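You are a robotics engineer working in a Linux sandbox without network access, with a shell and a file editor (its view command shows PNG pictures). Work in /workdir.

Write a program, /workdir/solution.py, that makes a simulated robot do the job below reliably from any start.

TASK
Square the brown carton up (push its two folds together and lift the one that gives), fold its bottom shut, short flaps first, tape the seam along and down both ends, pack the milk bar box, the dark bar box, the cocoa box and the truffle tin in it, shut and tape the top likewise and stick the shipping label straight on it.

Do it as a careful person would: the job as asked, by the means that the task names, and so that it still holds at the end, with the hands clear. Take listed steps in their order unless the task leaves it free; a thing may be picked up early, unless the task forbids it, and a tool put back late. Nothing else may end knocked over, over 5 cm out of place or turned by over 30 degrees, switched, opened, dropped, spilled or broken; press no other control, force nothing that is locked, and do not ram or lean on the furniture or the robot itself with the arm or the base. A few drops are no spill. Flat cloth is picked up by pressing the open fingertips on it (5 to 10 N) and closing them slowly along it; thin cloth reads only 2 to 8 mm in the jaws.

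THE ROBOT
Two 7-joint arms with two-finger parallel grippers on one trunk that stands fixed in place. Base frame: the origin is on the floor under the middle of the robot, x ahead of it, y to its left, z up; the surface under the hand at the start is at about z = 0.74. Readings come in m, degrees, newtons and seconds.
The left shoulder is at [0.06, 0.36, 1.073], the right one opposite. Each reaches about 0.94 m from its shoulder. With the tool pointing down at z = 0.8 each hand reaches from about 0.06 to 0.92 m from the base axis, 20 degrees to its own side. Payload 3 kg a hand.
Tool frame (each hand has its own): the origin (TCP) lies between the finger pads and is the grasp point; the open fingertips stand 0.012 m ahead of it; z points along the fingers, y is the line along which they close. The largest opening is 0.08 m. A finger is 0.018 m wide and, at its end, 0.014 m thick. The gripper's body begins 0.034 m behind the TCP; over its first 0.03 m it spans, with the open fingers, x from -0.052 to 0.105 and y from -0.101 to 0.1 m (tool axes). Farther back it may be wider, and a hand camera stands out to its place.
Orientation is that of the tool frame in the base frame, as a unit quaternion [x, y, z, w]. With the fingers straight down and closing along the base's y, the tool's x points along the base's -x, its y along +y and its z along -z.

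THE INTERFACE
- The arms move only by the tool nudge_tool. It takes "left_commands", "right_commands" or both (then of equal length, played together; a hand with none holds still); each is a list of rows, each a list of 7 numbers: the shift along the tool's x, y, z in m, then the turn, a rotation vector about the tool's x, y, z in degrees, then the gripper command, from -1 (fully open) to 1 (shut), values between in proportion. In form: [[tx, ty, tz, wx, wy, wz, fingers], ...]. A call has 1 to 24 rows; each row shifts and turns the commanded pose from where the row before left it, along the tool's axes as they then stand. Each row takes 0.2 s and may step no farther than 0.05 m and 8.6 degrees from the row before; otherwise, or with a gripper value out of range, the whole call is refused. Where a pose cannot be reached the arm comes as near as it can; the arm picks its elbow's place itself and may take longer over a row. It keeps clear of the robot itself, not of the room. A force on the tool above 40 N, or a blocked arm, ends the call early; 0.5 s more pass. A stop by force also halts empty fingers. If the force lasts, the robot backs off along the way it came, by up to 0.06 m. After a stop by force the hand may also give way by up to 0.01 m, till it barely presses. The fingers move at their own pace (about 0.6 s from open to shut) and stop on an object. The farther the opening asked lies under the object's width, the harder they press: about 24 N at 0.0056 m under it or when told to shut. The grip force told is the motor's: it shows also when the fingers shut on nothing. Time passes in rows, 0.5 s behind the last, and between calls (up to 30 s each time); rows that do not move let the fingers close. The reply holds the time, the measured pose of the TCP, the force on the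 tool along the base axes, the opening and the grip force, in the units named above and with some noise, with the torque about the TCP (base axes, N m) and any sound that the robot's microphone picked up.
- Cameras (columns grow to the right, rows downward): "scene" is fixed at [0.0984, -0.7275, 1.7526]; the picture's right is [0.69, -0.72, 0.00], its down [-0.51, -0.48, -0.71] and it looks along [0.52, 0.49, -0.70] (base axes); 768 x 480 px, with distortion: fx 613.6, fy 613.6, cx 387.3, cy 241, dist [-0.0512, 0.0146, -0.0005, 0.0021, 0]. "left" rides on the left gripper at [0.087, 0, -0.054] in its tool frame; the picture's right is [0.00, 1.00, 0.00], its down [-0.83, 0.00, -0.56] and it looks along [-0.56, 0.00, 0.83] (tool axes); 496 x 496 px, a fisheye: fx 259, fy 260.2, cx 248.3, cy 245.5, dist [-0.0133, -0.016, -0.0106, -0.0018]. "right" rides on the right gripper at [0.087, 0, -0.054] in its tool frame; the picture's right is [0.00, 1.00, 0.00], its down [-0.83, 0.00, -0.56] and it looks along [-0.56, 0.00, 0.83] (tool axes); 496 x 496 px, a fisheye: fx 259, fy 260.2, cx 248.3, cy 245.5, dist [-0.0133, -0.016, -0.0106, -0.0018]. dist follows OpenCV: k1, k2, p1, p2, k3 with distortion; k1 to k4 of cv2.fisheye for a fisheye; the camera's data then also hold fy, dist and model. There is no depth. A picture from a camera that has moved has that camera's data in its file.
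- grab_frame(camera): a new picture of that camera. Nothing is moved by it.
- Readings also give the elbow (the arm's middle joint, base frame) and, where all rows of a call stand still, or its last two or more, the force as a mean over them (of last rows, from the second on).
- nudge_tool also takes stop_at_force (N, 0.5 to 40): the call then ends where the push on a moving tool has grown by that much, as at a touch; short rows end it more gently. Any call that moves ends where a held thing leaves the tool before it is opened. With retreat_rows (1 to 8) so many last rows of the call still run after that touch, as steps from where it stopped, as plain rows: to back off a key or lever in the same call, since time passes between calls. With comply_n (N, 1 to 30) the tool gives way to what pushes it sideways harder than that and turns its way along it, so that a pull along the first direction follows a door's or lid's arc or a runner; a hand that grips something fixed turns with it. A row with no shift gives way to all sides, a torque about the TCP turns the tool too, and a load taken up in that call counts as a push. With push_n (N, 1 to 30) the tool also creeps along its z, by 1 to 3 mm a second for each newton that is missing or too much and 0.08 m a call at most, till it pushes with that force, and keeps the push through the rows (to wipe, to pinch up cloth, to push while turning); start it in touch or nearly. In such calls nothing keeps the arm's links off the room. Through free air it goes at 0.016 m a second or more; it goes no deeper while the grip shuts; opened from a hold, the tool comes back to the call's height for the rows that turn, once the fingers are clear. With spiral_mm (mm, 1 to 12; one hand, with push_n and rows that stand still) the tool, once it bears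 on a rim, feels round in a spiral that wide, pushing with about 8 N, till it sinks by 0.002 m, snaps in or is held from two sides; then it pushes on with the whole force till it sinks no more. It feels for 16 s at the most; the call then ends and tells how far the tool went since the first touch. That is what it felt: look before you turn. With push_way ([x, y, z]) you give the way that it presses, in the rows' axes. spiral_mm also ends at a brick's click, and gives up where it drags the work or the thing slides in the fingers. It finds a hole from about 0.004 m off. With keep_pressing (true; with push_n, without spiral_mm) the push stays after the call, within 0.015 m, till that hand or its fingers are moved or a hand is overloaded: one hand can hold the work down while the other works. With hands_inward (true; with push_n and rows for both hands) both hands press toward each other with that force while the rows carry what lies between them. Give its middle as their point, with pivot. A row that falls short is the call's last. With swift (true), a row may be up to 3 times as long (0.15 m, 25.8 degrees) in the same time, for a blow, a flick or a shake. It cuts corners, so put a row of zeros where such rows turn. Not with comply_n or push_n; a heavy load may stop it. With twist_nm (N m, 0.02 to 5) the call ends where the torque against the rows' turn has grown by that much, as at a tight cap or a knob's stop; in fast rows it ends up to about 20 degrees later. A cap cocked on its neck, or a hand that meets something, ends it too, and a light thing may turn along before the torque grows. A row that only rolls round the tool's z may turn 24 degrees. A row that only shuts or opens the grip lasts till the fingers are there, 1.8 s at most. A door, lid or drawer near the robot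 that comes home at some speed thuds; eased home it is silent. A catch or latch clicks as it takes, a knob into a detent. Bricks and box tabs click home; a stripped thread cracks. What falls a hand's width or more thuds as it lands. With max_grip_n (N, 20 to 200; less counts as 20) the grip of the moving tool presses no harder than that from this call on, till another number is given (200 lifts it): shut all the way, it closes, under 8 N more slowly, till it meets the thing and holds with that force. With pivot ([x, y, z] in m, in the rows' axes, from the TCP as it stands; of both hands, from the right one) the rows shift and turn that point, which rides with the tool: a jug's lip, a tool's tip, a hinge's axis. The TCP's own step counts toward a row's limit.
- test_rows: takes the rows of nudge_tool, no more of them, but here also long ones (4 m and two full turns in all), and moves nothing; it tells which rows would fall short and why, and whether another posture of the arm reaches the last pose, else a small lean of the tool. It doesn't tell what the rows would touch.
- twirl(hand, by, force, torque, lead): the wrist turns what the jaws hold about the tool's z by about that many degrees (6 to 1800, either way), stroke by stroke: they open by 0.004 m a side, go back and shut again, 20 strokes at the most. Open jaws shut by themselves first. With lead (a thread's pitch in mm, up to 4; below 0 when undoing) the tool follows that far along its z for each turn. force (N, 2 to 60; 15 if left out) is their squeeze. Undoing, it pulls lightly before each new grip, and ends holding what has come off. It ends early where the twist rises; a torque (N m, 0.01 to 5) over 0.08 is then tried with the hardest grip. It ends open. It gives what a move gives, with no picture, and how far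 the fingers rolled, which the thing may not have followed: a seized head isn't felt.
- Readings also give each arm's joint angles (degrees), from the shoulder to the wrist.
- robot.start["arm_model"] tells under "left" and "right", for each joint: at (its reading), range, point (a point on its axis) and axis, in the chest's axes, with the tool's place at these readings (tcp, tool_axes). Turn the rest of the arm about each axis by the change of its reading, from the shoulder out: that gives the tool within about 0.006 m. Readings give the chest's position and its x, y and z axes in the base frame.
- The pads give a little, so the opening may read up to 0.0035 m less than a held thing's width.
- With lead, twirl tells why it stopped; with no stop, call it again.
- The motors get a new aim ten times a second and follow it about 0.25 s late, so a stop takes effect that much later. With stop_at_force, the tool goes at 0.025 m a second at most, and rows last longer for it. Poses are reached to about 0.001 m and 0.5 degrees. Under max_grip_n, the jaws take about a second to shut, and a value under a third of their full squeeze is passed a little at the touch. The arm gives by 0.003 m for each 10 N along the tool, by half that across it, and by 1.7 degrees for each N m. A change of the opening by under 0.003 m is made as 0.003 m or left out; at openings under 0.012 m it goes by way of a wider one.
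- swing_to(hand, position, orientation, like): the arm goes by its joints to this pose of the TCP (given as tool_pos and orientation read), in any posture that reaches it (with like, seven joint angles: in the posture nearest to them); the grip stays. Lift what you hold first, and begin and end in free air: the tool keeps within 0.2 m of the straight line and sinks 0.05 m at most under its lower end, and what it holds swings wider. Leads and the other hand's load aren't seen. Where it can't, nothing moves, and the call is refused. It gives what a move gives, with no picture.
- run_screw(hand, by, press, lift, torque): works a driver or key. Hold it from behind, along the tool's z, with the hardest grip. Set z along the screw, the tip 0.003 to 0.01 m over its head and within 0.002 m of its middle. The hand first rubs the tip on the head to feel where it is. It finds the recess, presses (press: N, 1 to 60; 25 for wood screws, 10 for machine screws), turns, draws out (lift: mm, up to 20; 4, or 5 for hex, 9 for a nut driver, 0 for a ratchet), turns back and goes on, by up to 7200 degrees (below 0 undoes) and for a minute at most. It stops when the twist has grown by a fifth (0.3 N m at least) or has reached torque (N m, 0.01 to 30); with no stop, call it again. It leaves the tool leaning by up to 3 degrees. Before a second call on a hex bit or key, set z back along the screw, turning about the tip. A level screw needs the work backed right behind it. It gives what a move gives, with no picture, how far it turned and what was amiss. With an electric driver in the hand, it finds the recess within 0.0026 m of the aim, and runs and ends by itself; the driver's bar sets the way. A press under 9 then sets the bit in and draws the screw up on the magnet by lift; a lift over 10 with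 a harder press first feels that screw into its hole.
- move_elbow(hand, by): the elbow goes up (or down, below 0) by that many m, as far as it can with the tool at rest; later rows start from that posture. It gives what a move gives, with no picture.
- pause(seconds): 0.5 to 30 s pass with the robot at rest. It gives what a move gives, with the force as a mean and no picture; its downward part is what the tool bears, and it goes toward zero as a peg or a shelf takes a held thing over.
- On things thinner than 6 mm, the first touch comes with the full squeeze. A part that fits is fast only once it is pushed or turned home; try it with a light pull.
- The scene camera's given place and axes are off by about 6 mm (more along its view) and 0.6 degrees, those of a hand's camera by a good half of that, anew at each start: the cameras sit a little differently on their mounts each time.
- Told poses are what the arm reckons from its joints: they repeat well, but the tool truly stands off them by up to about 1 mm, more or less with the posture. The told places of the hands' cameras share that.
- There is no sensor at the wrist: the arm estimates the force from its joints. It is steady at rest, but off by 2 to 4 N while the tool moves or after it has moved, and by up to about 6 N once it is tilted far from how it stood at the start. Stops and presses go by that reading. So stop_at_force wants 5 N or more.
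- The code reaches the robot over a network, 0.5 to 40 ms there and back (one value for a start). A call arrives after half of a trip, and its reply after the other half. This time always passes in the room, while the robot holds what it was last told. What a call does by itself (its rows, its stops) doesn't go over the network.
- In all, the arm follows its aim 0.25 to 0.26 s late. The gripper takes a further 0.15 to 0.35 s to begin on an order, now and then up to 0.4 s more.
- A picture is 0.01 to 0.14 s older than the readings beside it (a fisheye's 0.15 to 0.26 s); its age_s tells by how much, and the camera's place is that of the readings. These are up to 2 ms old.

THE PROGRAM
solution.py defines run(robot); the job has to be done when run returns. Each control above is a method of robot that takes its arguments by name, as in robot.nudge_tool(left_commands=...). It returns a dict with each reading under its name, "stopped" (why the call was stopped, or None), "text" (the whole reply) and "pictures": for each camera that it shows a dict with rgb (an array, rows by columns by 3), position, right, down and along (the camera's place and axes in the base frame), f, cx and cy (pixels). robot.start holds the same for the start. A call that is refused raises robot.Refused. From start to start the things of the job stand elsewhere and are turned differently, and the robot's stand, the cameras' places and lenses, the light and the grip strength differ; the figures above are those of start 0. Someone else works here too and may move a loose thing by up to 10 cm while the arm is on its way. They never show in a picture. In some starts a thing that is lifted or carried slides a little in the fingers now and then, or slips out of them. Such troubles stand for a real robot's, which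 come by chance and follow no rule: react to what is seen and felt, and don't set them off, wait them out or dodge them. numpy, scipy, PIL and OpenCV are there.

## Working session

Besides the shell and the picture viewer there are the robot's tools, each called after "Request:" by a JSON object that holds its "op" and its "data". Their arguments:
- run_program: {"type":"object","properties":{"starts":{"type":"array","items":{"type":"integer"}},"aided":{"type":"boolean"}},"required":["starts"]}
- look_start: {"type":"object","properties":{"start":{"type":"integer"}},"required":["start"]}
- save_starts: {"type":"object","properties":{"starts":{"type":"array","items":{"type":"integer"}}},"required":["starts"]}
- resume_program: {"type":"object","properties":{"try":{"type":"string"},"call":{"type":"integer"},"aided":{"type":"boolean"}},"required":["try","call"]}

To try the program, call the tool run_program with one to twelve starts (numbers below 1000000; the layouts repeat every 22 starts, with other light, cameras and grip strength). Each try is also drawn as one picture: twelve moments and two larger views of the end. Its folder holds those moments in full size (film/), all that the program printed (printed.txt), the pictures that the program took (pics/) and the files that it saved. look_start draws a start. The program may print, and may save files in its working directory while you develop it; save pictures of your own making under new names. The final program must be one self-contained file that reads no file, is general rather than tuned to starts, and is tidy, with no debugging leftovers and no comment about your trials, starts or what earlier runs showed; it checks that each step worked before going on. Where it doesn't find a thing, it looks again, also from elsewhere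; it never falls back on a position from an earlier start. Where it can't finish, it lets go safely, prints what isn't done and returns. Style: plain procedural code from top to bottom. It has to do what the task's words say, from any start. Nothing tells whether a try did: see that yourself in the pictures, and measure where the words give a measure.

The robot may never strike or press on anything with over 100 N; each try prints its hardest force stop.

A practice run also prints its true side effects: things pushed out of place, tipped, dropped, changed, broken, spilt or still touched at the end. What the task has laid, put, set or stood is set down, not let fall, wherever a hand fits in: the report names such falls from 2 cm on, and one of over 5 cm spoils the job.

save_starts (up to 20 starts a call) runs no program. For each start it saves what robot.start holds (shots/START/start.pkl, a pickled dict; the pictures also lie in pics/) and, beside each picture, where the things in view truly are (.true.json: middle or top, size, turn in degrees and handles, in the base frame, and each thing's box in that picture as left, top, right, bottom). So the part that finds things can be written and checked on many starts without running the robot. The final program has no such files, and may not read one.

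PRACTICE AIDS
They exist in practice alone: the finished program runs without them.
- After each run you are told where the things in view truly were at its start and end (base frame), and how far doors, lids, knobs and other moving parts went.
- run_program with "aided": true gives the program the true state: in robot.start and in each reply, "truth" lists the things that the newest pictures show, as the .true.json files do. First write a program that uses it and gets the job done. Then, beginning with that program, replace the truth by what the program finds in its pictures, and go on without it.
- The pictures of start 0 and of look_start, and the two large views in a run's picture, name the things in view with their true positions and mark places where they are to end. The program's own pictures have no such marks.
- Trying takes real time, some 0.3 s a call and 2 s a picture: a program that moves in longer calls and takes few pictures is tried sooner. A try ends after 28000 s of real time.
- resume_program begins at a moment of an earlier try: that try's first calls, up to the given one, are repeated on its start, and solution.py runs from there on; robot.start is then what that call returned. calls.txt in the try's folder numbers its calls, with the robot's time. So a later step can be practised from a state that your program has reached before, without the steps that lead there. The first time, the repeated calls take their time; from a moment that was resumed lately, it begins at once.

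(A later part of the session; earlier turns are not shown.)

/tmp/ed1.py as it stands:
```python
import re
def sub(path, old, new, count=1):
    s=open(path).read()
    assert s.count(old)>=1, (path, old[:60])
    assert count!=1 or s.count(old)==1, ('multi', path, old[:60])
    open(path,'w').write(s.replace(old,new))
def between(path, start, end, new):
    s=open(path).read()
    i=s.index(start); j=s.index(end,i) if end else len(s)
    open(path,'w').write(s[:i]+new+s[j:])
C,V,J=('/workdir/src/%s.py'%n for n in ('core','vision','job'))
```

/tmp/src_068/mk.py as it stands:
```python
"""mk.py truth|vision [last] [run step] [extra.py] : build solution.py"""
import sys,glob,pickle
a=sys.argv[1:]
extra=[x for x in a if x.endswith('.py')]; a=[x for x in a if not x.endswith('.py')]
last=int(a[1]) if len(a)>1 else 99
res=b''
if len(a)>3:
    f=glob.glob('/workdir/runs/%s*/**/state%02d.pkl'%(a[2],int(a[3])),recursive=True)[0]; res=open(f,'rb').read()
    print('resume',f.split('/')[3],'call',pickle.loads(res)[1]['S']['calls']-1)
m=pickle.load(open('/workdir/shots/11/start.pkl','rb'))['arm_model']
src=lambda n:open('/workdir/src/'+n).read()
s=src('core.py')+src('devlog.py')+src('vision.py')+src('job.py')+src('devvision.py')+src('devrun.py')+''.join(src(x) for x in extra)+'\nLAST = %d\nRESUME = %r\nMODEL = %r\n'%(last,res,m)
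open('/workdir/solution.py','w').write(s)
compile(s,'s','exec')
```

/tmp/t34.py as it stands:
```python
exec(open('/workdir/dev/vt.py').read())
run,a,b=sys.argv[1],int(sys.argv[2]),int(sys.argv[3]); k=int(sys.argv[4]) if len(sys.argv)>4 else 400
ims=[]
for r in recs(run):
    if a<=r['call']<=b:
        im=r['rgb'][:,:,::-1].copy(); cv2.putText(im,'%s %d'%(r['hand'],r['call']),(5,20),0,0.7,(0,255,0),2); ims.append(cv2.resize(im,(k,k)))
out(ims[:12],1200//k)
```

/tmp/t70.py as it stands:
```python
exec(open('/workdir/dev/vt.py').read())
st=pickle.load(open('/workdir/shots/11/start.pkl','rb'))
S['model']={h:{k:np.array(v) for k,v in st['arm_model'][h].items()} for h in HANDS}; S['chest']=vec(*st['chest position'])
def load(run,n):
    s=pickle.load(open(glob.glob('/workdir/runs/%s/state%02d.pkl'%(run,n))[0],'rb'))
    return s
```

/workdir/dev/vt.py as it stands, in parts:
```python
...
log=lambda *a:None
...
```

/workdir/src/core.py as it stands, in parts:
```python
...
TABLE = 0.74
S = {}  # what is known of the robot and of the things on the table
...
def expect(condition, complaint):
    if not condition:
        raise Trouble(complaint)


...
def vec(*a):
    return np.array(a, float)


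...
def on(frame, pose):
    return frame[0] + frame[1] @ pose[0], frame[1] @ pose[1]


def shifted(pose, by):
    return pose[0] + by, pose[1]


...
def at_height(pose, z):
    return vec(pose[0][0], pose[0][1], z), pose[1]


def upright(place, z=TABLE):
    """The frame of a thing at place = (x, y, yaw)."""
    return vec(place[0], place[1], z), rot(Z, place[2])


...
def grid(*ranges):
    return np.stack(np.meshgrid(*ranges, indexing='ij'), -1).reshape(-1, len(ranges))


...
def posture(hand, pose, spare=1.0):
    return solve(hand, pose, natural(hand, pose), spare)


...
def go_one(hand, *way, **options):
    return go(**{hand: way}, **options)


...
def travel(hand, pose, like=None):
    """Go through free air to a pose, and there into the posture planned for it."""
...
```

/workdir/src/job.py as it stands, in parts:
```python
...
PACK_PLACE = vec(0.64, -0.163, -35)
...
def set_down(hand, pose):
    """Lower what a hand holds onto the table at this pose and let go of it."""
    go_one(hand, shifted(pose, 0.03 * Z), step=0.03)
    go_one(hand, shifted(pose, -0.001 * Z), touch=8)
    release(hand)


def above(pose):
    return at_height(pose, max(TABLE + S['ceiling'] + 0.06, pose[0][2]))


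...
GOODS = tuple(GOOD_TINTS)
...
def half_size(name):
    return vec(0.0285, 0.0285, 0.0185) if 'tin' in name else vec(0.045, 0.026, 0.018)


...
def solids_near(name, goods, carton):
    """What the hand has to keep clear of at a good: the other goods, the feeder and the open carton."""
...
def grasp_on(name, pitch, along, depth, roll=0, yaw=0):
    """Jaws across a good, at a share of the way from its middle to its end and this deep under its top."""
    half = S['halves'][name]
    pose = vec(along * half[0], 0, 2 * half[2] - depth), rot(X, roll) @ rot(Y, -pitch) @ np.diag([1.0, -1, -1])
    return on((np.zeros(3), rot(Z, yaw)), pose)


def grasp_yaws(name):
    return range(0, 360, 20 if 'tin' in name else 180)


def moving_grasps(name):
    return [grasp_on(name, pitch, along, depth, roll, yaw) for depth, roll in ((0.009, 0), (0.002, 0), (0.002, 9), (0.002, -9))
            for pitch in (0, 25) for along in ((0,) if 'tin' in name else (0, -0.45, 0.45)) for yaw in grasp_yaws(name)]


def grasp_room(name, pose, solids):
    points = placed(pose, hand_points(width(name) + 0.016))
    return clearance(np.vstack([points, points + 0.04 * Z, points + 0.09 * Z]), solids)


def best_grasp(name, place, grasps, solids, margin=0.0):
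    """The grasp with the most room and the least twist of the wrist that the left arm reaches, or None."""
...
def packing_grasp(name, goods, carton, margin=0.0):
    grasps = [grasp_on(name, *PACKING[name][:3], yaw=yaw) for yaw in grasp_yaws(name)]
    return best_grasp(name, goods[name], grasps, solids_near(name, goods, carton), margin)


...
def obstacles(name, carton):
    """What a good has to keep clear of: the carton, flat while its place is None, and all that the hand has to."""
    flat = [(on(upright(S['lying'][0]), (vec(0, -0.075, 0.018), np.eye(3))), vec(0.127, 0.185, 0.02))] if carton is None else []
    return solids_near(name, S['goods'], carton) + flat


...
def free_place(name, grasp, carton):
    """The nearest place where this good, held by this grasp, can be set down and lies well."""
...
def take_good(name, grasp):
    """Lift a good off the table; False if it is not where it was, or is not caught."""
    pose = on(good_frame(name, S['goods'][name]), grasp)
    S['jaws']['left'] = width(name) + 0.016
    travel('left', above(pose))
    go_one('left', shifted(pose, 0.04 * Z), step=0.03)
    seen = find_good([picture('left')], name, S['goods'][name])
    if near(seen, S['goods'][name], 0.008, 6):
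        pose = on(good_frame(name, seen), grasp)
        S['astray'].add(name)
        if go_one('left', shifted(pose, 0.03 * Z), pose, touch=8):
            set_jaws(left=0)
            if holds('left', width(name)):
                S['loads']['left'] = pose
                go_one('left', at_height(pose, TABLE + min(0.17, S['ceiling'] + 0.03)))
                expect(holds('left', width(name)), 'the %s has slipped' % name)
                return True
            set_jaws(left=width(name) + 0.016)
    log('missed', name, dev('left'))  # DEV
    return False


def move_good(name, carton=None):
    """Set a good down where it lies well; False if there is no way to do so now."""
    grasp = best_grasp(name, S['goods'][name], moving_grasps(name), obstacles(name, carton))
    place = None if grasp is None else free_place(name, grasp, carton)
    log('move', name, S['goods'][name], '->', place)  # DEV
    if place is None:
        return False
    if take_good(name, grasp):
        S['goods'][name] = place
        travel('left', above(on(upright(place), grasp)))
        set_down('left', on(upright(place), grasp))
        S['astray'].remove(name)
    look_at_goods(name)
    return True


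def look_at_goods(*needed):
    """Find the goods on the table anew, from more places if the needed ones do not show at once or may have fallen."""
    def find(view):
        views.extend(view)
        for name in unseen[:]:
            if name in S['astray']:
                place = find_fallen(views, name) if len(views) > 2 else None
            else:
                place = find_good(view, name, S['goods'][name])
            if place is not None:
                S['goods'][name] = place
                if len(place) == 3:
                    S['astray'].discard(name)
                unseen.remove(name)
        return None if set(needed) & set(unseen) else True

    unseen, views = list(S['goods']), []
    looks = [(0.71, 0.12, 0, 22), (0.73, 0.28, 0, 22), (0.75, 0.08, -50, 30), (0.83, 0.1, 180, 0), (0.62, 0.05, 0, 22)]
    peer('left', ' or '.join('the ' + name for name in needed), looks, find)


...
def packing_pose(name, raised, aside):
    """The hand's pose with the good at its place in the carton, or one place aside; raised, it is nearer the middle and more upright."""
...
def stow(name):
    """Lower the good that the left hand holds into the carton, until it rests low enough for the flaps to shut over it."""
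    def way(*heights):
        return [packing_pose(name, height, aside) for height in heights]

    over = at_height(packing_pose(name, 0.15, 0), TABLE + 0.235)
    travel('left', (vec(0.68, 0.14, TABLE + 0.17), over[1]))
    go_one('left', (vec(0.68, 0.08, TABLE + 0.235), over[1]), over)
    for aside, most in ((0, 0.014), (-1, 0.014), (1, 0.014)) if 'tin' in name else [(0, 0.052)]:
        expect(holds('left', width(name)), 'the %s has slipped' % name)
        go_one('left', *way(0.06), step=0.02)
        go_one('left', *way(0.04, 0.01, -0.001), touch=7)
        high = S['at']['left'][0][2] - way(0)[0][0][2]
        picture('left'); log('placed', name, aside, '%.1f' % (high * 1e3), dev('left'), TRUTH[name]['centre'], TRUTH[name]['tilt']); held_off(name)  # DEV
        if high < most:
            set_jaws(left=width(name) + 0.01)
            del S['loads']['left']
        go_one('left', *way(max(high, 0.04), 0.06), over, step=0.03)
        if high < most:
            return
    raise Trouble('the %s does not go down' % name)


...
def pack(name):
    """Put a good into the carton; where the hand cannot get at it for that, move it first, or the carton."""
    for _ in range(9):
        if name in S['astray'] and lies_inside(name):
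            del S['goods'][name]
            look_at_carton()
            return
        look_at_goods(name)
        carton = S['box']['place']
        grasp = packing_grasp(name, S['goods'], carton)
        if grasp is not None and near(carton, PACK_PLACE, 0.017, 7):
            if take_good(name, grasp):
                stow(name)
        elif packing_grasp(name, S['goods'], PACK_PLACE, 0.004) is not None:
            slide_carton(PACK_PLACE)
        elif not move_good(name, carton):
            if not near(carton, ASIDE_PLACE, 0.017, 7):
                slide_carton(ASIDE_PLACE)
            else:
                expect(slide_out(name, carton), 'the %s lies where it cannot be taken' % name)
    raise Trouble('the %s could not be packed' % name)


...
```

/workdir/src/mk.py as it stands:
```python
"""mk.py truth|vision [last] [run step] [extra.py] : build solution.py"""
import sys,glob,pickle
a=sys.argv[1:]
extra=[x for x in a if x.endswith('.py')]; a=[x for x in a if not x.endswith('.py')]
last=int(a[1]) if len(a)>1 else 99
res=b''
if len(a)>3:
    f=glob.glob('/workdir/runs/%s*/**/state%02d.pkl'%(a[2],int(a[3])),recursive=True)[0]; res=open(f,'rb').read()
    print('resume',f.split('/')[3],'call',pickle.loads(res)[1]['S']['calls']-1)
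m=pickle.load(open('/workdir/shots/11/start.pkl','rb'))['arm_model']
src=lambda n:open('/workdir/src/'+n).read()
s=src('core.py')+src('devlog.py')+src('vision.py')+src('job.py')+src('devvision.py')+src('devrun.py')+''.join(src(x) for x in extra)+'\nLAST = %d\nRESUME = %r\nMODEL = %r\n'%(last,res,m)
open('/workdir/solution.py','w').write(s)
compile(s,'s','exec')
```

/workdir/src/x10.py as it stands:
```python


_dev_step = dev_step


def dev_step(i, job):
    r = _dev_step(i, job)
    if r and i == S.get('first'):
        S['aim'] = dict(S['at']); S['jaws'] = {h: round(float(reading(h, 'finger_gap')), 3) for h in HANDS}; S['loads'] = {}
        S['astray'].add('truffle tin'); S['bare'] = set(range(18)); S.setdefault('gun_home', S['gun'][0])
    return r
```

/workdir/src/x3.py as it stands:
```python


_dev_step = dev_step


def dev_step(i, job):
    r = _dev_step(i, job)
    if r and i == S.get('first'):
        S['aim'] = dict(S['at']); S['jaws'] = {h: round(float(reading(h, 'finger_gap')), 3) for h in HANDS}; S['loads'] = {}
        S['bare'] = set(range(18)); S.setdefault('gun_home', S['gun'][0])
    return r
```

View /workdir/runs/097_start68/film.png

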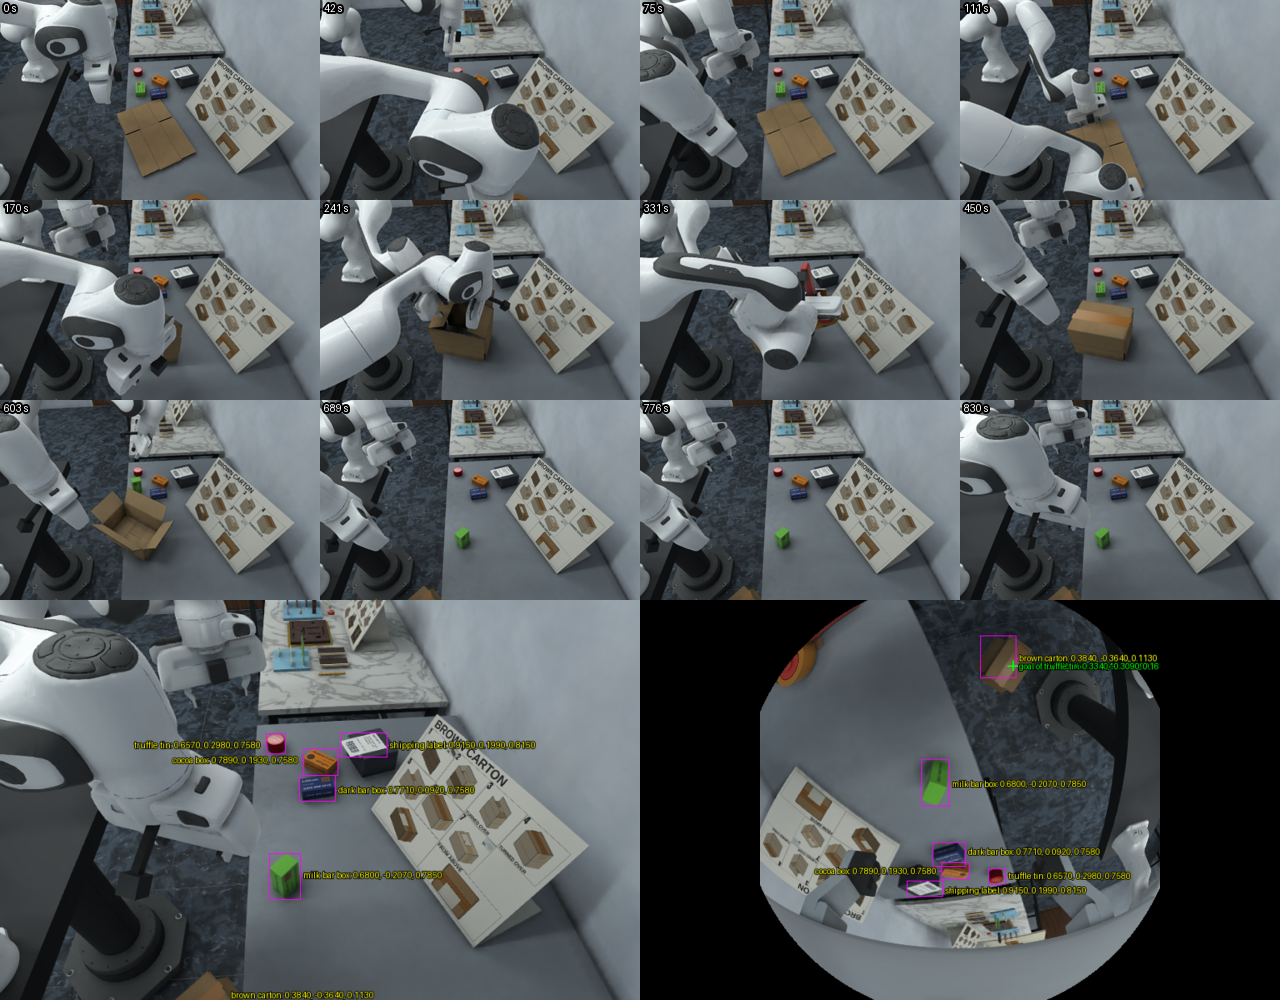

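```bash
cd /workdir; sed -n 64,92p runs/097_start68/log.txt | cut -c1-250; grep -n "^37[0-9]\|^#37[0-9]" runs/097_start68/calls.txt | cut -c1-200 | head -12; python3 -c "
import pickle
s=pickle.load(open('runs/097_start68/state09.pkl','rb'))[1]['S']; print(s['edges'])"
```

```text
#298 === step 8 opening its top t=498
#303 MOVED brown carton [0.643, -0.265, 0.792] 175.0 [0.598, -0.226, 0.792] 145.0
#311 swing left [ 0.493 -0.016  1.099] [-19  -1  60 117   1  55  -5] [ 40   0   0 117   0  55  -4]
#317 box (0.641 -0.162 -35) e(1.7 -0.4 0.2) q0.90 a92 [  0   1 -28 -40] true a87 [0, 0, -30, -40]
#330 box (0.643 -0.166 -37) e(1.9 -0.4 0.6) q0.91 a92 [-46 -40 -28 -40] true a87 [-45, -44, -29, -40]
#330 === step 9 packing the milk bar box t=552
#341 >> stopped in row 4 (left hand): the held thing left the tool; the commanded pose is now the measured one
#341 TROUBLE expect:23 < go:188 < go_one:198 < take_good:1678 < pack:1788 < attempt:1909 a move was stopped: stopped in row 4 (left hand): the held thing left the tool; the commanded pose is now the measured one
#341 dp[0. 0. 0.] dr[0. 0. 0.] F[-2  3  0] g41.8/0 [ -4  27  19 110  30  40  80] dp[ 0.  -0.1 -0.1] dr[-0.1  0.1  0.4] F[ 0 -2 -1] g79.9/0 [ -2 -24   6 140   9  57 -45]
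#342 KB=90 KT=-29 FT=-40 LT=-44 RB=90 RT=-45 {'brown': ([0.597, -0.228, 0.792], 142.0, 90), 'milk ': ([0.651, 0.139, 0.785], -76.0, 90), 'dark ': ([0.771, 0.092, 0.758], 7.0, 0), 'cocoa': ([0.789, 0.193, 0.758], 140.0, 0), 'truff': ([0.657, 0.298, 0.
#352 box (0.643 -0.166 -37) e(1.9 -0.7 0.6) q0.91 a92 [-46 -40 -29 -40] true a87 [-45, -44, -29, -40]
#355 inside milk bar box ['0.000', '0.000', '0.016', '0.000'] [0.651, 0.14, 0.785] 90
#365 fallen (0, 1, 2) None None q0.00
#365 fallen (0, 1, 2) 0.01 [  0.665   0.115 114.558  -0.012 -33.001  -8.166] q0.48
#365 fallen (0, 1, 2) 0.036 None q0.00
#365 fallen (0, 2, 1) None None q0.00
#365 fallen (0, 2, 1) 0.01 None q0.00
#365 fallen (0, 2, 1) 0.036 None q0.00
#365 fallen (1, 2, 0) None [ 0.652  0.14  14.058] q1.00
#365 fallen (1, 2, 0) 0.01 [ 0.653  0.139 13.973 -0.002 -0.56  -0.367] q1.00
#365 fallen (1, 2, 0) 0.036 [  0.653   0.139 193.833  -0.002   0.489   0.339] q1.00
#369 milk  (0.652 0.139 14) e(1.4 -1.0 89.9) q0.96
#375 >> heard: thud, thud
#378 placed milk bar box 0 -0.8 dp[0.1 0.2 0.2] dr[-0.   0.1  0.1] F[-2  2 -1] g36.0/24 [0.664, -0.215, 0.799] 73
#378 held off [ 0.7 -0.7 -0. ] tilt 22 true 73
#383 inside milk bar box ['0.140', '0.000', '0.000', '0.000'] [0.68, -0.207, 0.785] 90
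#391 box NOT SEEN q0.00
#397 box NOT SEEN q0.00
#403 box NOT SEEN q0.00
370:370 607.7 s nudge_tool
371:371 609.4 s nudge_tool
372:372 610.4 s nudge_tool
373:373 612.1 s nudge_tool
374:374 614.2 s nudge_tool
375:375 615.6 s nudge_tool
376:376 618.6 s nudge_tool
377:377 619.6 s pause
378:378 619.6 s grab_frame
379:379 621.4 s nudge_tool
(np.float64(0.5926415094339623), np.float64(0.43000000000000005))
```

```bash
cd /workdir; python3 /tmp/t34.py 097_start68 341 380 400
```

```text
(no output)
```

View /workdir/pics/m.png

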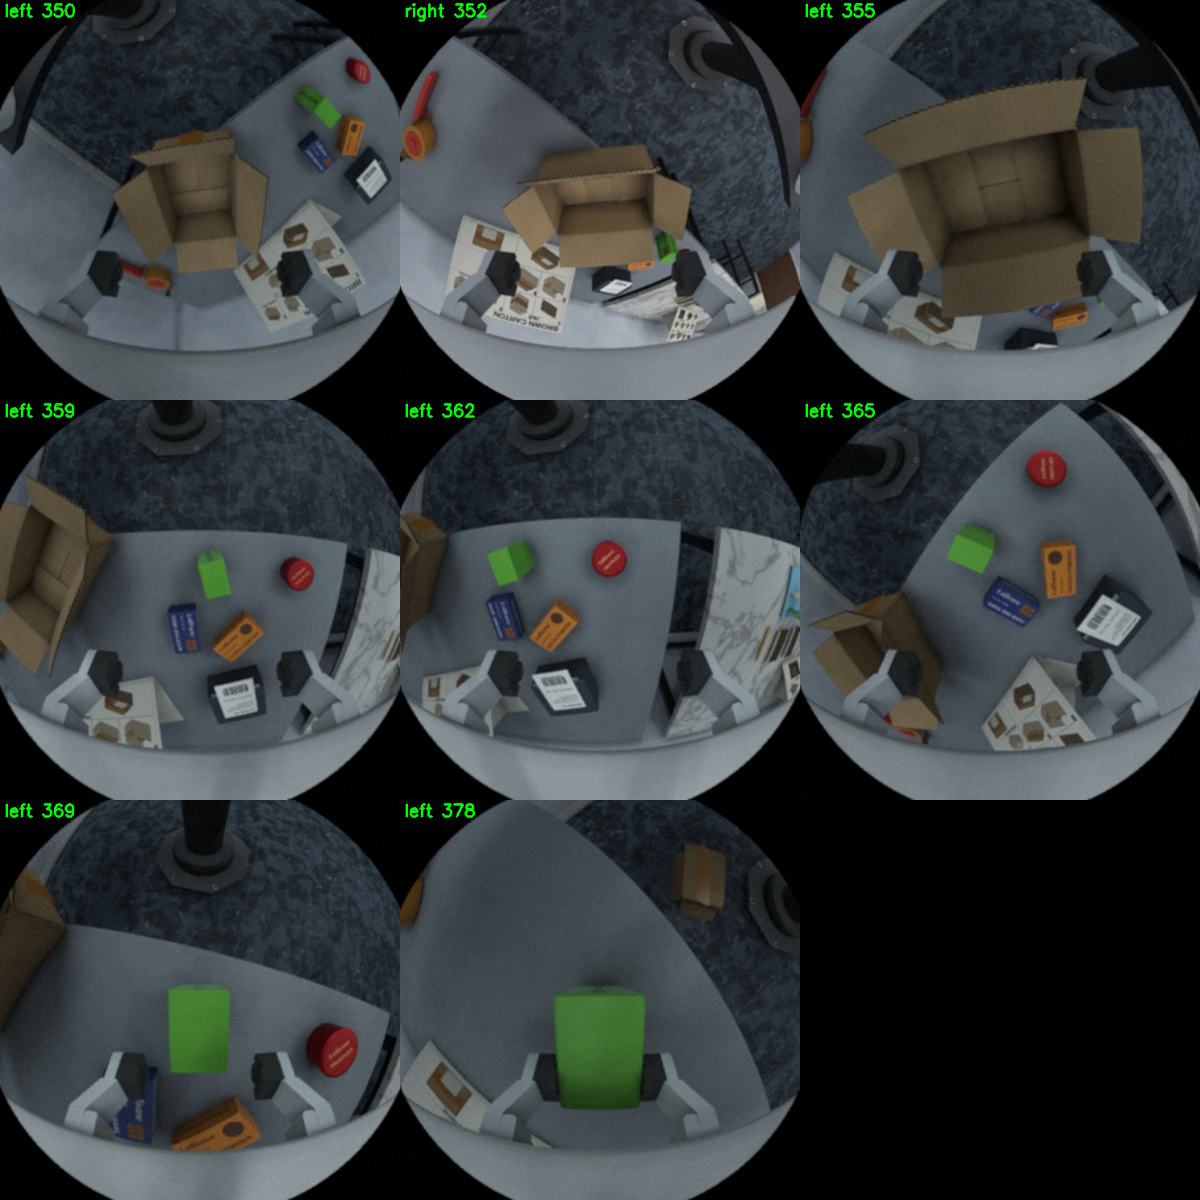

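```bash
cd /workdir; cat > /tmp/t76.py <<'E'
exec(open('/tmp/t70.py').read())
name='truffle tin'
for y in (0.0,0.22,0.36):
  for pitch in (0,20,25,45,60):
    o=[]
    for ups,spare in (((0,0.22),1),((0,0.1),1),((0,0.1),0.4)):
        best=0
        for x in np.arange(0.74,1.1,0.01):
            if any(all(posture('left',shifted(on(upright((x,y,0)),grasp_on(name,pitch,0,0.009,0,yaw)),up*Z),spare) is not None for up in ups) for yaw in (0,180,340,160)): best=x
            else: break
        o.append(round(best,2))
    print(y,pitch,o)
import json
P=[]
for f in glob.glob('/workdir/shots/*/pics/*scene.true.json'):
    d=json.load(open(f)); d=d if isinstance(d,list) else d.get('things',d)
    for t in (d if isinstance(d,list) else [dict(v,name=k) for k,v in d.items()]):
        if t['name'] in GOODS: P.append((round(float(np.hypot(t['centre'][0]-.06,t['centre'][1]-.36)),3),t['name'],t['centre'],f.split('/')[3]))
print(sorted(P)[-6:])
E
python3 /tmp/t76.py; grep -h "move truf\|awkward" runs/*_start51/log.txt runs/*_start7/log.txt | head -5; grep -h "^#.* truff (" runs/*_start51/log.txt | head -2
```

```text
0.0 0 [np.float64(0.77), np.float64(0.77), np.float64(0.77)]
0.0 20 [np.float64(0.83), np.float64(0.83), np.float64(0.84)]
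0.0 25 [np.float64(0.85), np.float64(0.85), np.float64(0.85)]
0.0 45 [np.float64(0.87), np.float64(0.87), np.float64(0.87)]
0.0 60 [np.float64(0.87), np.float64(0.87), np.float64(0.87)]
0.22 0 [np.float64(0.84), np.float64(0.84), np.float64(0.84)]
0.22 20 [np.float64(0.9), np.float64(0.9), np.float64(0.9)]
0.22 25 [np.float64(0.91), np.float64(0.91), np.float64(0.91)]
0.22 45 [np.float64(0.94), np.float64(0.94), np.float64(0.94)]
0.22 60 [0, 0, 0]
0.36 0 [np.float64(0.85), np.float64(0.86), np.float64(0.86)]
0.36 20 [np.float64(0.91), np.float64(0.91), np.float64(0.91)]
0.36 25 [np.float64(0.92), np.float64(0.92), np.float64(0.93)]
0.36 45 [np.float64(0.95), np.float64(0.95), np.float64(0.95)]
0.36 60 [0, 0, 0]
[(0.791, 'dark bar box', [0.764, 0.0, 0.758], '16'), (0.802, 'dark bar box', [0.808, 0.071, 0.758], '9'), (0.812, 'cocoa box', [0.858, 0.211, 0.758], '16'), (0.826, 'truffle tin', [0.793, -0.021, 0.758], '8'), (0.855, 'truffle tin', [0.873, 0.094, 0.758], '10'), (0.859, 'truffle tin', [0.908, 0.221, 0.758], '7')]
#33 move truffle tin [0.907 0.22  7.949] -> [0.86  0.246 7.949]
#51 awkward []
#29 move truffle tin [  0.908   0.219 -18.117] -> [  0.86    0.249 -18.117]
#33 move truffle tin [ 0.905  0.219 13.184] -> None
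#550 move truffle tin [0.908 0.22  4.05 ] -> [0.86  0.225 4.05 ]
#25 truff (0.904 0.218 16) e(-4.2 -2.8 0.0) q0.77
#51 truff (0.857 0.243 27) e(-3.9 -1.2 0.0) q0.77
```

```bash
cd /workdir; cat > /tmp/e84.py <<'E'
exec(open('/tmp/ed1.py').read())
between(J,"def moving_grasps(name):","def grasp_room(",'''def stands(name):
    return S['halves'][name][2] > 0.04


def moving_grasps(name):
    if stands(name):
        return [grasp_on(name, -25, 0.5, 0.012, yaw=yaw) for yaw in grasp_yaws(name)]
    leans = [(0, 0), (25, 0), (45, 0)] if 'tin' in name else [*grid((0, 25), (0, -0.45, 0.45)), (45, -0.45)]
    return [grasp_on(name, pitch, along, depth, roll, yaw) for depth, roll in ((0.009, 0), (0.002, 0), (0.002, 9), (0.002, -9))
            for pitch, along in leans for yaw in grasp_yaws(name)]


''')
sub(J,"    return best_grasp(name, goods[name], grasps, solids_near(name, goods, carton), margin)","    return None if stands(name) else best_grasp(name, goods[name], grasps, solids_near(name, goods, carton), margin)")
sub(J,"go_one('left', at_height(pose, TABLE + min(0.17, S['ceiling'] + 0.03)))","go_one('left', shifted(pose, min(0.136, S['ceiling']) * Z))")
between(J,"def move_good(name, carton=None):","def look_at_goods(",'''def move_good(name, carton=None):
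    """Set a good down where it lies well, on its side if it stands on its end; False if there is no way to do so now."""
    grasp = best_grasp(name, S['goods'][name], moving_grasps(name), obstacles(name, carton))
    if grasp is None or not stands(name) and free_place(name, grasp, carton) is None:
        log('no move', name, S['goods'][name], grasp is None)  # DEV
        return False
    if take_good(name, grasp):
        if stands(name):
            S['halves'][name] = S['halves'][name][::-1]
            grasp = grasp_on(name, 65, -0.73, 0.013)
        place = free_place(name, grasp, carton)
        log('move', name, S['goods'][name], '->', place)  # DEV
        expect(place is not None, 'there is no room for the %s' % name)
        S['goods'][name] = place
        travel('left', above(on(upright(place), grasp)))
        set_down('left', on(upright(place), grasp))
        S['astray'].remove(name)
    look_at_goods(name)
    return True


''')
sub(J,'''    over = at_height(packing_pose(name, 0.15, 0), TABLE + 0.235)
    travel('left', (vec(0.68, 0.14, TABLE + 0.17), over[1]))
    go_one('left', (vec(0.68, 0.08, TABLE + 0.235), over[1]), over)
''','''    over = at_height(packing_pose(name, 0.15, 0), TABLE + 0.2 + 2 * S['halves'][name][2])
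    travel('left', (vec(0.68, 0.14, over[0][2] - 0.065), over[1]))
    go_one('left', (vec(0.68, 0.08, over[0][2]), over[1]), over)
''')
E
python3 /tmp/e84.py; cat > /tmp/t77.py <<'E'
exec(open('/tmp/t70.py').read())
s=load('097_start68',9)[1]['S']; S.update(s)
for name in GOODS[:3]:
  for order in ((0,1,2),(0,2,1),(2,1,0)[::-1]):
    S['halves'][name]=half_size(name)[list(order)]
    o=[]
    for d in ((0,0,0),(0.012,-0.012,5),(0.012,-0.012,-7),(-0.012,0.012,7),(0.012,0.012,7)):
        S['box']['place']=PACK_PLACE+d
        over=at_height(packing_pose(name,0.15,0),TABLE+0.2+2*S['halves'][name][2])
        o.append(''.join('.X'[posture('left',p,0.2) is None] for p in [over]+[packing_pose(name,h,0) for h in (0.06,0.04,0)]))
    print(name,order,o)
E
python3 /tmp/t77.py; cat src/x3.py > src/x10.py; sed -i "s/        S\['bare'\] = set(range(18));/        S['astray'].add('milk bar box'); S['bare'] = set(range(18));/" src/x10.py; python3 src/mk.py vision 16 097_start68 9 x10.py
```

```text
milk bar box (0, 1, 2) ['....', '....', '....', '....', '....']
milk bar box (0, 2, 1) ['....', '....', '....', '....', '....']
milk bar box (0, 1, 2) ['....', '....', '....', '....', '....']
dark bar box (0, 1, 2) ['....', '....', '..XX', '....', '....']
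dark bar box (0, 2, 1) ['....', '....', '..XX', '....', '....']
dark bar box (0, 1, 2) ['....', '....', '..XX', '....', '....']
cocoa box (0, 1, 2) ['....', '....', '....', '....', '....']
cocoa box (0, 2, 1) ['....', '....', '....', '....', '....']
cocoa box (0, 1, 2) ['....', '....', '....', '....', '....']
resume 097_start68 call 330
```

```bash
cd /workdir; sed -i "s/near(carton, PACK_PLACE, 0.017, 7)/near(carton, PACK_PLACE, 0.016, 5)/" src/job.py; python3 src/mk.py vision 16 097_start68 9 x10.py
```

```text
resume 097_start68 call 330
```

Request:
{"op": "resume_program", "data": {"try": "097_start68", "call": 351, "aided": true}}

```text
start 68: the program ran to its end; ended at 896 s after 201 calls; force stops 0; side effects: cocoa box was let fall 3 cm into its place; picture: runs/098_start68/film.png
truly, at the start (base frame, m): brown carton middle [0.699, -0.081, 0.742], turned -69.0 degrees; milk bar box middle [0.671, 0.136, 0.758], turned 91.0 degrees; brown carton inside top [0.657, -0.097, 0.818], turned -69.0 degrees; dark bar box middle [0.771, 0.092, 0.758], turned 7.0 degrees; cocoa box middle [0.789, 0.193, 0.758], turned 140.0 degrees; truffle tin middle [0.657, 0.298, 0.758], turned 135.0 degrees; shipping label middle [0.915, 0.199, 0.815], turned -74.0 degrees; brown carton back bottom flap middle [0.67, -0.253, 0.751], turned to 0.0 degrees (shut 90.0, open 0.0); brown carton front bottom flap middle [0.616, -0.113, 0.742], turned to 0.0 degrees (shut 90.0, open 0.0); brown carton left bottom flap middle [0.607, -0.079, 0.748], turned to 0.0 degrees (shut 90.0, open 0.0); brown carton right bottom flap middle [0.686, -0.284, 0.744], turned to -0.0 degrees (shut 90.0, open 0.0); brown carton back wall middle [0.753, -0.221, 0.751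], turned to 178.0 degrees (shut 90.0, open 0.0); brown carton left wall middle [0.686, -0.048, 0.748], turned to 2.0 degrees (shut 90.0, open 0.0); brown carton right wall middle [0.766, -0.254, 0.744], turned to 2.0 degrees (shut 90.0, open 0.0); brown carton back top flap middle [0.836, -0.189, 0.751], turned to 0.0 degrees (shut 90.0, open 0.0); brown carton left top flap middle [0.765, -0.018, 0.748], turned to 0.0 degrees (shut 90.0, open 0.0)
truly, at the end (base frame, m): brown carton middle [0.664, -0.271, 0.792], turned 161.0 degrees; milk bar box middle [0.742, -0.239, 0.773], turned -117.0 degrees; truffle tin middle [0.686, -0.203, 0.798], turned -75.0 degrees; shipping label middle [0.915, 0.199, 0.815], turned -74.0 degrees; brown carton front top flap middle [0.673, -0.246, 0.87], turned to 45.9 degrees (shut 90.0, open 0.0); brown carton right top flap middle [0.616, -0.172, 0.84], turned to 88.8 degrees (shut 90.0, open 0.0); brown carton back top flap middle [0.698, -0.153, 0.866], turned to 52.4 degrees (shut 90.0, open 0.0); brown carton right wall middle [0.58, -0.161, 0.792], turned to 87.4 degrees (shut 90.0, open 0.0); brown carton back wall middle [0.707, -0.124, 0.792], turned to 92.6 degrees (shut 90.0, open 0.0); brown carton left top flap middle [0.755, -0.223, 0.84], turned to 88.6 degrees (shut 90.0, open 0.0); brown carton left wall middle [0.791, -0.234, 0.792], turned to 87.4 degrees (shut 90.0, open 0.0)
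truly, parts that move: brown carton back bottom flap turns from 90 (shut) to 0 (open) degrees: 0 at the start, -62 to 90.3 on the way, 90 at the end; brown carton front bottom flap turns from 90 (shut) to 0 (open) degrees: 0 at the start, -61.9 to 90.3 on the way, 90 at the end; brown carton left bottom flap turns from 90 (shut) to 0 (open) degrees: 0 at the start, 0 to 122.7 on the way, 89.7 at the end; brown carton right bottom flap turns from 90 (shut) to 0 (open) degrees: -0 at the start, -0 to 129.4 on the way, 89.7 at the end; brown carton back wall turns from 90 (shut) to 0 (open) degrees: 178 at the start, 45.2 to 178 on the way, 92.6 at the end; brown carton left wall turns from 90 (shut) to 0 (open) degrees: 2 at the start, 2 to 134.8 on the way, 87.4 at the end; brown carton right wall turns from 90 (shut) to 0 (open) degrees: 2 at the start, 2 to 134.8 on the way, 87.4 at the end; brown carton back top flap turns from 90 (shut) to 0 (open) degrees: 0 at the start, -61.8 to 89.8 on the way, 52.4 at the end
The carton is packed, taped and labelled.
```

```bash
cd /workdir; grep -v "fallen" runs/098_start68/log.txt | cut -c1-190 | head -40
```

```text
#330 === step 9 packing the milk bar box t=580
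#333 inside milk bar box ['0.000', '0.000', '0.010', '0.000'] [0.651, 0.14, 0.785] 90
#347 milk  (0.653 0.139 14) e(1.7 -1.2 -89.8) q1.00
#350 move milk bar box [ 0.653  0.14  13.963] -> [ 0.655  0.131 13.963]
#376 placed milk bar box 0 0.8 dp[-0.6 -0.9  1.7] dr[-0.4  0.   0.1] F[-3  2  0] g36.0/24 [0.671, -0.216, 0.787] 108
#376 held off [ 0.1 -0.6 -0.5] tilt 22 true 108
#381 inside milk bar box ['0.157', '0.000', '0.010', '0.000'] [0.674, -0.217, 0.773] 90
#389 box (0.643 -0.166 -37) e(2.1 -0.7 0.6) q0.92 a92 [-46 -40 -28 -40] true a87 [-45, -44, -29, -40]
#389 === step 10 packing the dark bar box t=663
#407 placed dark bar box 0 -0.3 dp[0. 0. 0.] dr[0. 0. 0.] F[0 2 2] g51.8/23 [0.587, -0.147, 0.782] 22
#407 held off [-0.5 -1.2  0. ] tilt 22 true 22
#412 inside dark bar box ['0.154', '0.111', '0.009', '0.000'] [0.587, -0.143, 0.765] 0
#420 box (0.643 -0.166 -37) e(1.9 -0.4 -0.3) q0.92 a92 [-46 -40 -28 -40] true a87 [-45, -44, -29, -40]
#420 === step 11 packing the cocoa box t=713
#426 LIMIT left [-34, 34, 48, 107, -13, 21, -207]
#439 placed cocoa box 0 6.8 dp[-0.5 -0.1  1.1] dr[0.  0.4 0. ] F[ 0 -1  0] g51.1/24 [0.631, -0.181, 0.787] 24
#439 held off [ 0.2 -0.8  0.9] tilt 24 true 24
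#444 inside cocoa box ['0.156', '0.100', '0.194', '0.000'] [0.634, -0.174, 0.762] 0
#452 box (0.645 -0.167 -37) e(1.6 -0.6 0.6) q0.93 a92 [-46 -40 -28 -40] true a87 [-45, -44, -29, -40]
#452 === step 12 packing the truffle tin t=766
#469 placed truffle tin 0 3.7 dp[0. 0. 0.] dr[0. 0. 0.] F[-2  1  1] g56.2/24 [0.643, -0.172, 0.801] 0
#469 held off [-0.4 -0.7 -0.8] tilt 0 true 0
#474 inside truffle tin ['0.156', '0.101', '0.093', '0.113'] [0.642, -0.172, 0.798] 0
#482 box (0.645 -0.168 -37) e(2.1 -0.5 0.6) q0.93 a92 [-46 -40 -28 -40] true a87 [-45, -44, -29, -40]
#482 === step 13 folding the short top flaps t=809
#496 box (0.647 -0.168 -38) e(1.6 -0.0 -0.3) q0.94 a92 [ 63  65 -29 -40] true a87 [64, 64, -30, -40]
#496 === step 14 sliding the carton back t=837
#501 MOVED brown carton [0.6, -0.229, 0.792] 142.0 [0.663, -0.274, 0.792] 162.0
#501 MOVED milk bar box [0.684, -0.225, 0.773] -137.0 [0.741, -0.241, 0.773] -117.0
#501 MOVED dark bar box [0.592, -0.144, 0.765] -129.0 [0.626, -0.197, 0.765] -109.0
#501 MOVED cocoa box [0.637, -0.175, 0.761] 50.0 [0.679, -0.21, 0.761] 70.0
#501 MOVED truffle tin [0.644, -0.172, 0.798] -94.0 [0.685, -0.205, 0.798] -74.0
#512 box (0.685 -0.200 -19) e(0.3 -0.0 -0.6) q0.93 a93 [ 63  64 -28 -38] true a87 [64, 64, -29, -39]
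#512 === step 15 folding the long top flaps t=860
#531 box (0.686 -0.197 -19) e(0.2 0.0 -0.2) q0.92 a93 [84 80 50 45] true a87 [89, 89, 52, 46]
#531 === step 16 taping the top t=896
```

```bash
cd /workdir; cat src/devlog.py | sed -n 1,45p; for f in runs/09[47]_*/log.txt; do awk '/=== step/{s=$4} /LIMIT/{print s, $3, $0}' $f; done | awk '{k=$1" "$2; c[k]++; l[k]=$0} END{for(k in c) print c[k], l[k]}' | sort -k2 -n | cut -c1-110; grep -h "placed" runs/09[47]_*/log.txt | awk '{print $3, ($3=="milk"||$3=="dark")?$7:$6}' | sort | awk '{a[$1]=a[$1]" "$2} END{for(k in a) print k, a[k]}'
```

```text
np.set_printoptions(precision=3, suppress=True, linewidth=170)


class Truth(dict):
    def __missing__(self, key):
        return dict(centre=[0, 0, 0], yaw=0, tilt=0, foot_top_z=0, now=0)


TRUTH = Truth()


def log_reply(r):
    for t in r.get('truth', []) or []:
        old = TRUTH.get(t['name'])
        if old and t['name'] in GOODS + ('red tape gun', 'brown carton', 'label feeder') and not S['loads'] and np.linalg.norm(vec(*t['centre']) - old['centre']) > 0.012 and abs(t['centre'][2] - old['centre'][2]) < 0.003:
            log('MOVED', t['name'], old['centre'], old.get('yaw'), t['centre'], t.get('yaw'))
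        TRUTH[t['name']] = dict(t, t=S['reply']['time_s'])
    S['calls'] = S.get('calls', 0) + 1
    for l in r['text'].split('\n'):
        if 'out of reach' in l or l.startswith('stopped') or ('heard' in l and 'rip' not in l):
            if 'as was asked' not in l: log('>>', l[:170])
    for h in HANDS:
        if h + '_joint angles' in r and 'model' in S:
            q = np.array(r[h + '_joint angles']); rg = S['model'][h]['range']
            m = np.minimum(q - rg[:, 0], rg[:, 1] - q)
            key = (h, int(np.argmin(m)), S.get('phase'))
            if m.min() < 6 and key not in S.setdefault('warned', set()):
                S['warned'].add(key); log('LIMIT', h, np.round(q).astype(int).tolist())


def log(*a):
    with open('log.txt', 'a') as fh:
        print('#%d' % (S['calls'] - 1), *a, file=fh)


def tflaps():
    t = S['reply']['time_s']
    sh = lambda n: ''.join('K' if w == 'back' else w[0].upper() for w in n.split()[2:4])
    return ' '.join('%s=%.0f' % (sh(n), v['now']) for n, v in sorted(TRUTH.items()) if 'now' in v and t - v['t'] < 3 and 'KW' != sh(n) != 'RW')


def dev(h, R=np.eye(3)):
    p, Q = S['aim'][h]
    return 'dp%s dr%s F%s g%.1f/%.0f' % (np.round(R.T @ (S['at'][h][0] - p) * 1000, 1), np.round(R.T @ Q @ turn_between(Q, S['at'][h][1]), 1), np.round(R.T @ reading(h, 'force')).astype(int), reading(h, 'finger_gap') * 1e3, reading(h, 'finger_force'))
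24 6 right #228 LIMIT right [-22, -19, 45, 172, 145, 78, -60]
2 9 left #310 LIMIT left [-28, 17, 55, 128, -4, 16, -204]
3 10 left #370 LIMIT left [-36, 8, 62, 136, 9, 13, -209]
1 11 left #464 LIMIT left [-31, 40, 45, 97, -15, 25, -207]
cocoa  -0.1 -0.2 -0.5 -0.6 -0.6 -0.7 -0.7 -0.8 -0.9 -1.3 -1.5 0.2 0.3 0.3 0.6 0.8 0.9 1.1 1.2 1.4 1.4 1.8 1.8
dark  -0.0 -0.0 -0.0 -0.1 -0.1 -0.1 -0.2 -0.3 -0.3 -0.4 -0.6 -0.7 -0.9 -0.9 0.1 0.1 0.2 0.2 0.5 0.9 0.9 1.1 1.9
truffle  -0.1 -0.2 -0.2 -0.5 -0.5 -0.5 -0.5 -0.6 -0.6 -0.8 0.0 0.0 0.1 0.2 0.4 0.4 0.5 0.7 3.7 9.1
milk  -0.0 -0.1 -0.1 -0.2 -0.4 -0.4 -0.6 -0.6 -0.8 -0.8 -1.0 -2.0 0.1 0.2 0.2 0.4 0.4 0.5 0.5 0.7 0.8 1.0 2.2 2.4
```

```bash
cd /workdir; grep -l "LIMIT left" runs/09[47]_*/log.txt | while read f; do echo $f; grep -B2 -A2 "LIMIT left" $f | cut -c1-150; done | head -40
```

```text
runs/094_start54/log.txt
#398 === step 10 packing the dark bar box t=679
#402 cocoa (0.671 0.187 38) e(5.9 3.5 -0.2) q0.79
#404 LIMIT left [-36, 9, 62, 135, 9, 14, -209]
#417 placed dark bar box 0 -0.3 dp[0.7 0.  0.4] dr[0.2 0.3 0.1] F[ 0  0 -1] g51.7/35 [0.587, -0.152, 0.782] 23
#417 held off [-2.5 -0.1  0.2] tilt 22 true 23
runs/094_start56/log.txt
#458 box (0.643 -0.169 -38) e(1.7 0.7 0.5) q0.92 a93 [-46 -43 -29 -40] true a87 [-44, -44, -28, -39]
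#458 === step 11 packing the cocoa box t=753
#464 LIMIT left [-31, 40, 45, 97, -15, 25, -207]
#467 cocoa (0.837 0.230 -38) e(0.0 3.8 -0.1) q1.00
#477 placed cocoa box 0 0.3 dp[ 0.   0.  -0.1] dr[0. 0. 0.] F[0 0 2] g51.0/33 [0.63, -0.186, 0.778] 24
runs/094_start58/log.txt
#411 box (0.643 -0.169 -37) e(2.0 0.9 -0.3) q0.90 a92 [-46 -45 -28 -40] true a87 [-45, -45, -29, -39]
#411 === step 9 packing the milk bar box t=670
#417 LIMIT left [-52, 21, 76, 133, -10, 18, -208]
#430 placed milk bar box 0 0.5 dp[ 0.2 -0.3  1.2] dr[-0.3 -0.1  0.3] F[ 1 -1  3] g51.9/22 [0.673, -0.221, 0.782] 22
#430 held off [ 3.1 -0.5  0.8] tilt 22 true 22
runs/094_start61/log.txt
#304 box (0.641 -0.170 -38) e(-0.8 -1.5 -0.6) q0.85 a93 [-44 -44 -30 -35] true a88 [-44, -43, -29, -39]
#304 === step 9 packing the milk bar box t=528
#310 LIMIT left [-28, 17, 55, 128, -4, 16, -204]
#323 placed milk bar box 0 2.2 dp[ 0.2 -0.1  0.3] dr[ 0.6  0.1 -0.1] F[0 0 3] g51.8/22 [0.678, -0.219, 0.784] 24
#323 held off [-2.   0.6 -1. ] tilt 22 true 24
runs/094_start63/log.txt
#344 box (0.643 -0.174 -37) e(-0.5 -1.0 -0.1) q0.89 a93 [-44 -43 -29 -39] true a87 [-44, -43, -29, -39]
#344 === step 10 packing the dark bar box t=574
#350 LIMIT left [-41, 14, 52, 128, 3, 16, -208]
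#363 placed dark bar box 0 0.2 dp[1.7 0.3 1.2] dr[0.1 0.3 0.5] F[3 1 2] g51.8/43 [0.59, -0.154, 0.782] 22
#363 held off [-2.1  0.3 -0.5] tilt 22 true 22
runs/097_start76/log.txt
#364 box (0.641 -0.170 -37) e(-1.3 -0.5 -0.2) q0.89 a92 [-43 -44 -27 -39] true a88 [-44, -44, -29, -39]
#364 === step 10 packing the dark bar box t=608
#370 LIMIT left [-36, 8, 62, 136, 9, 13, -209]
#370 MOVED dark bar box [0.604, 0.084, 0.758] -44.0 [0.598, 0.036, 0.758] -44.0
#373 dark  NOT SEEN q0.16
```

```bash
cd /workdir; cat > /tmp/e85.py <<'E'
exec(open('/tmp/ed1.py').read())
sub(J,'''        go_one('left', *way(0.04, 0.01, -0.001), touch=7)
''','''        if not go_one('left', *way(0.04, 0.01, -0.001), touch=7):
            go_one('left', *way(-0.001), touch=7)  # a light touch may have been a wall's
''')
E
python3 /tmp/e85.py
python3 src/mk.py vision; python3 src/dry.py 7 | tail -3
```

```text
LIMIT right [-5, -14, 29, 170, 145, 73, -66]
The carton is packed, taped and labelled.
cpu 4.2
```

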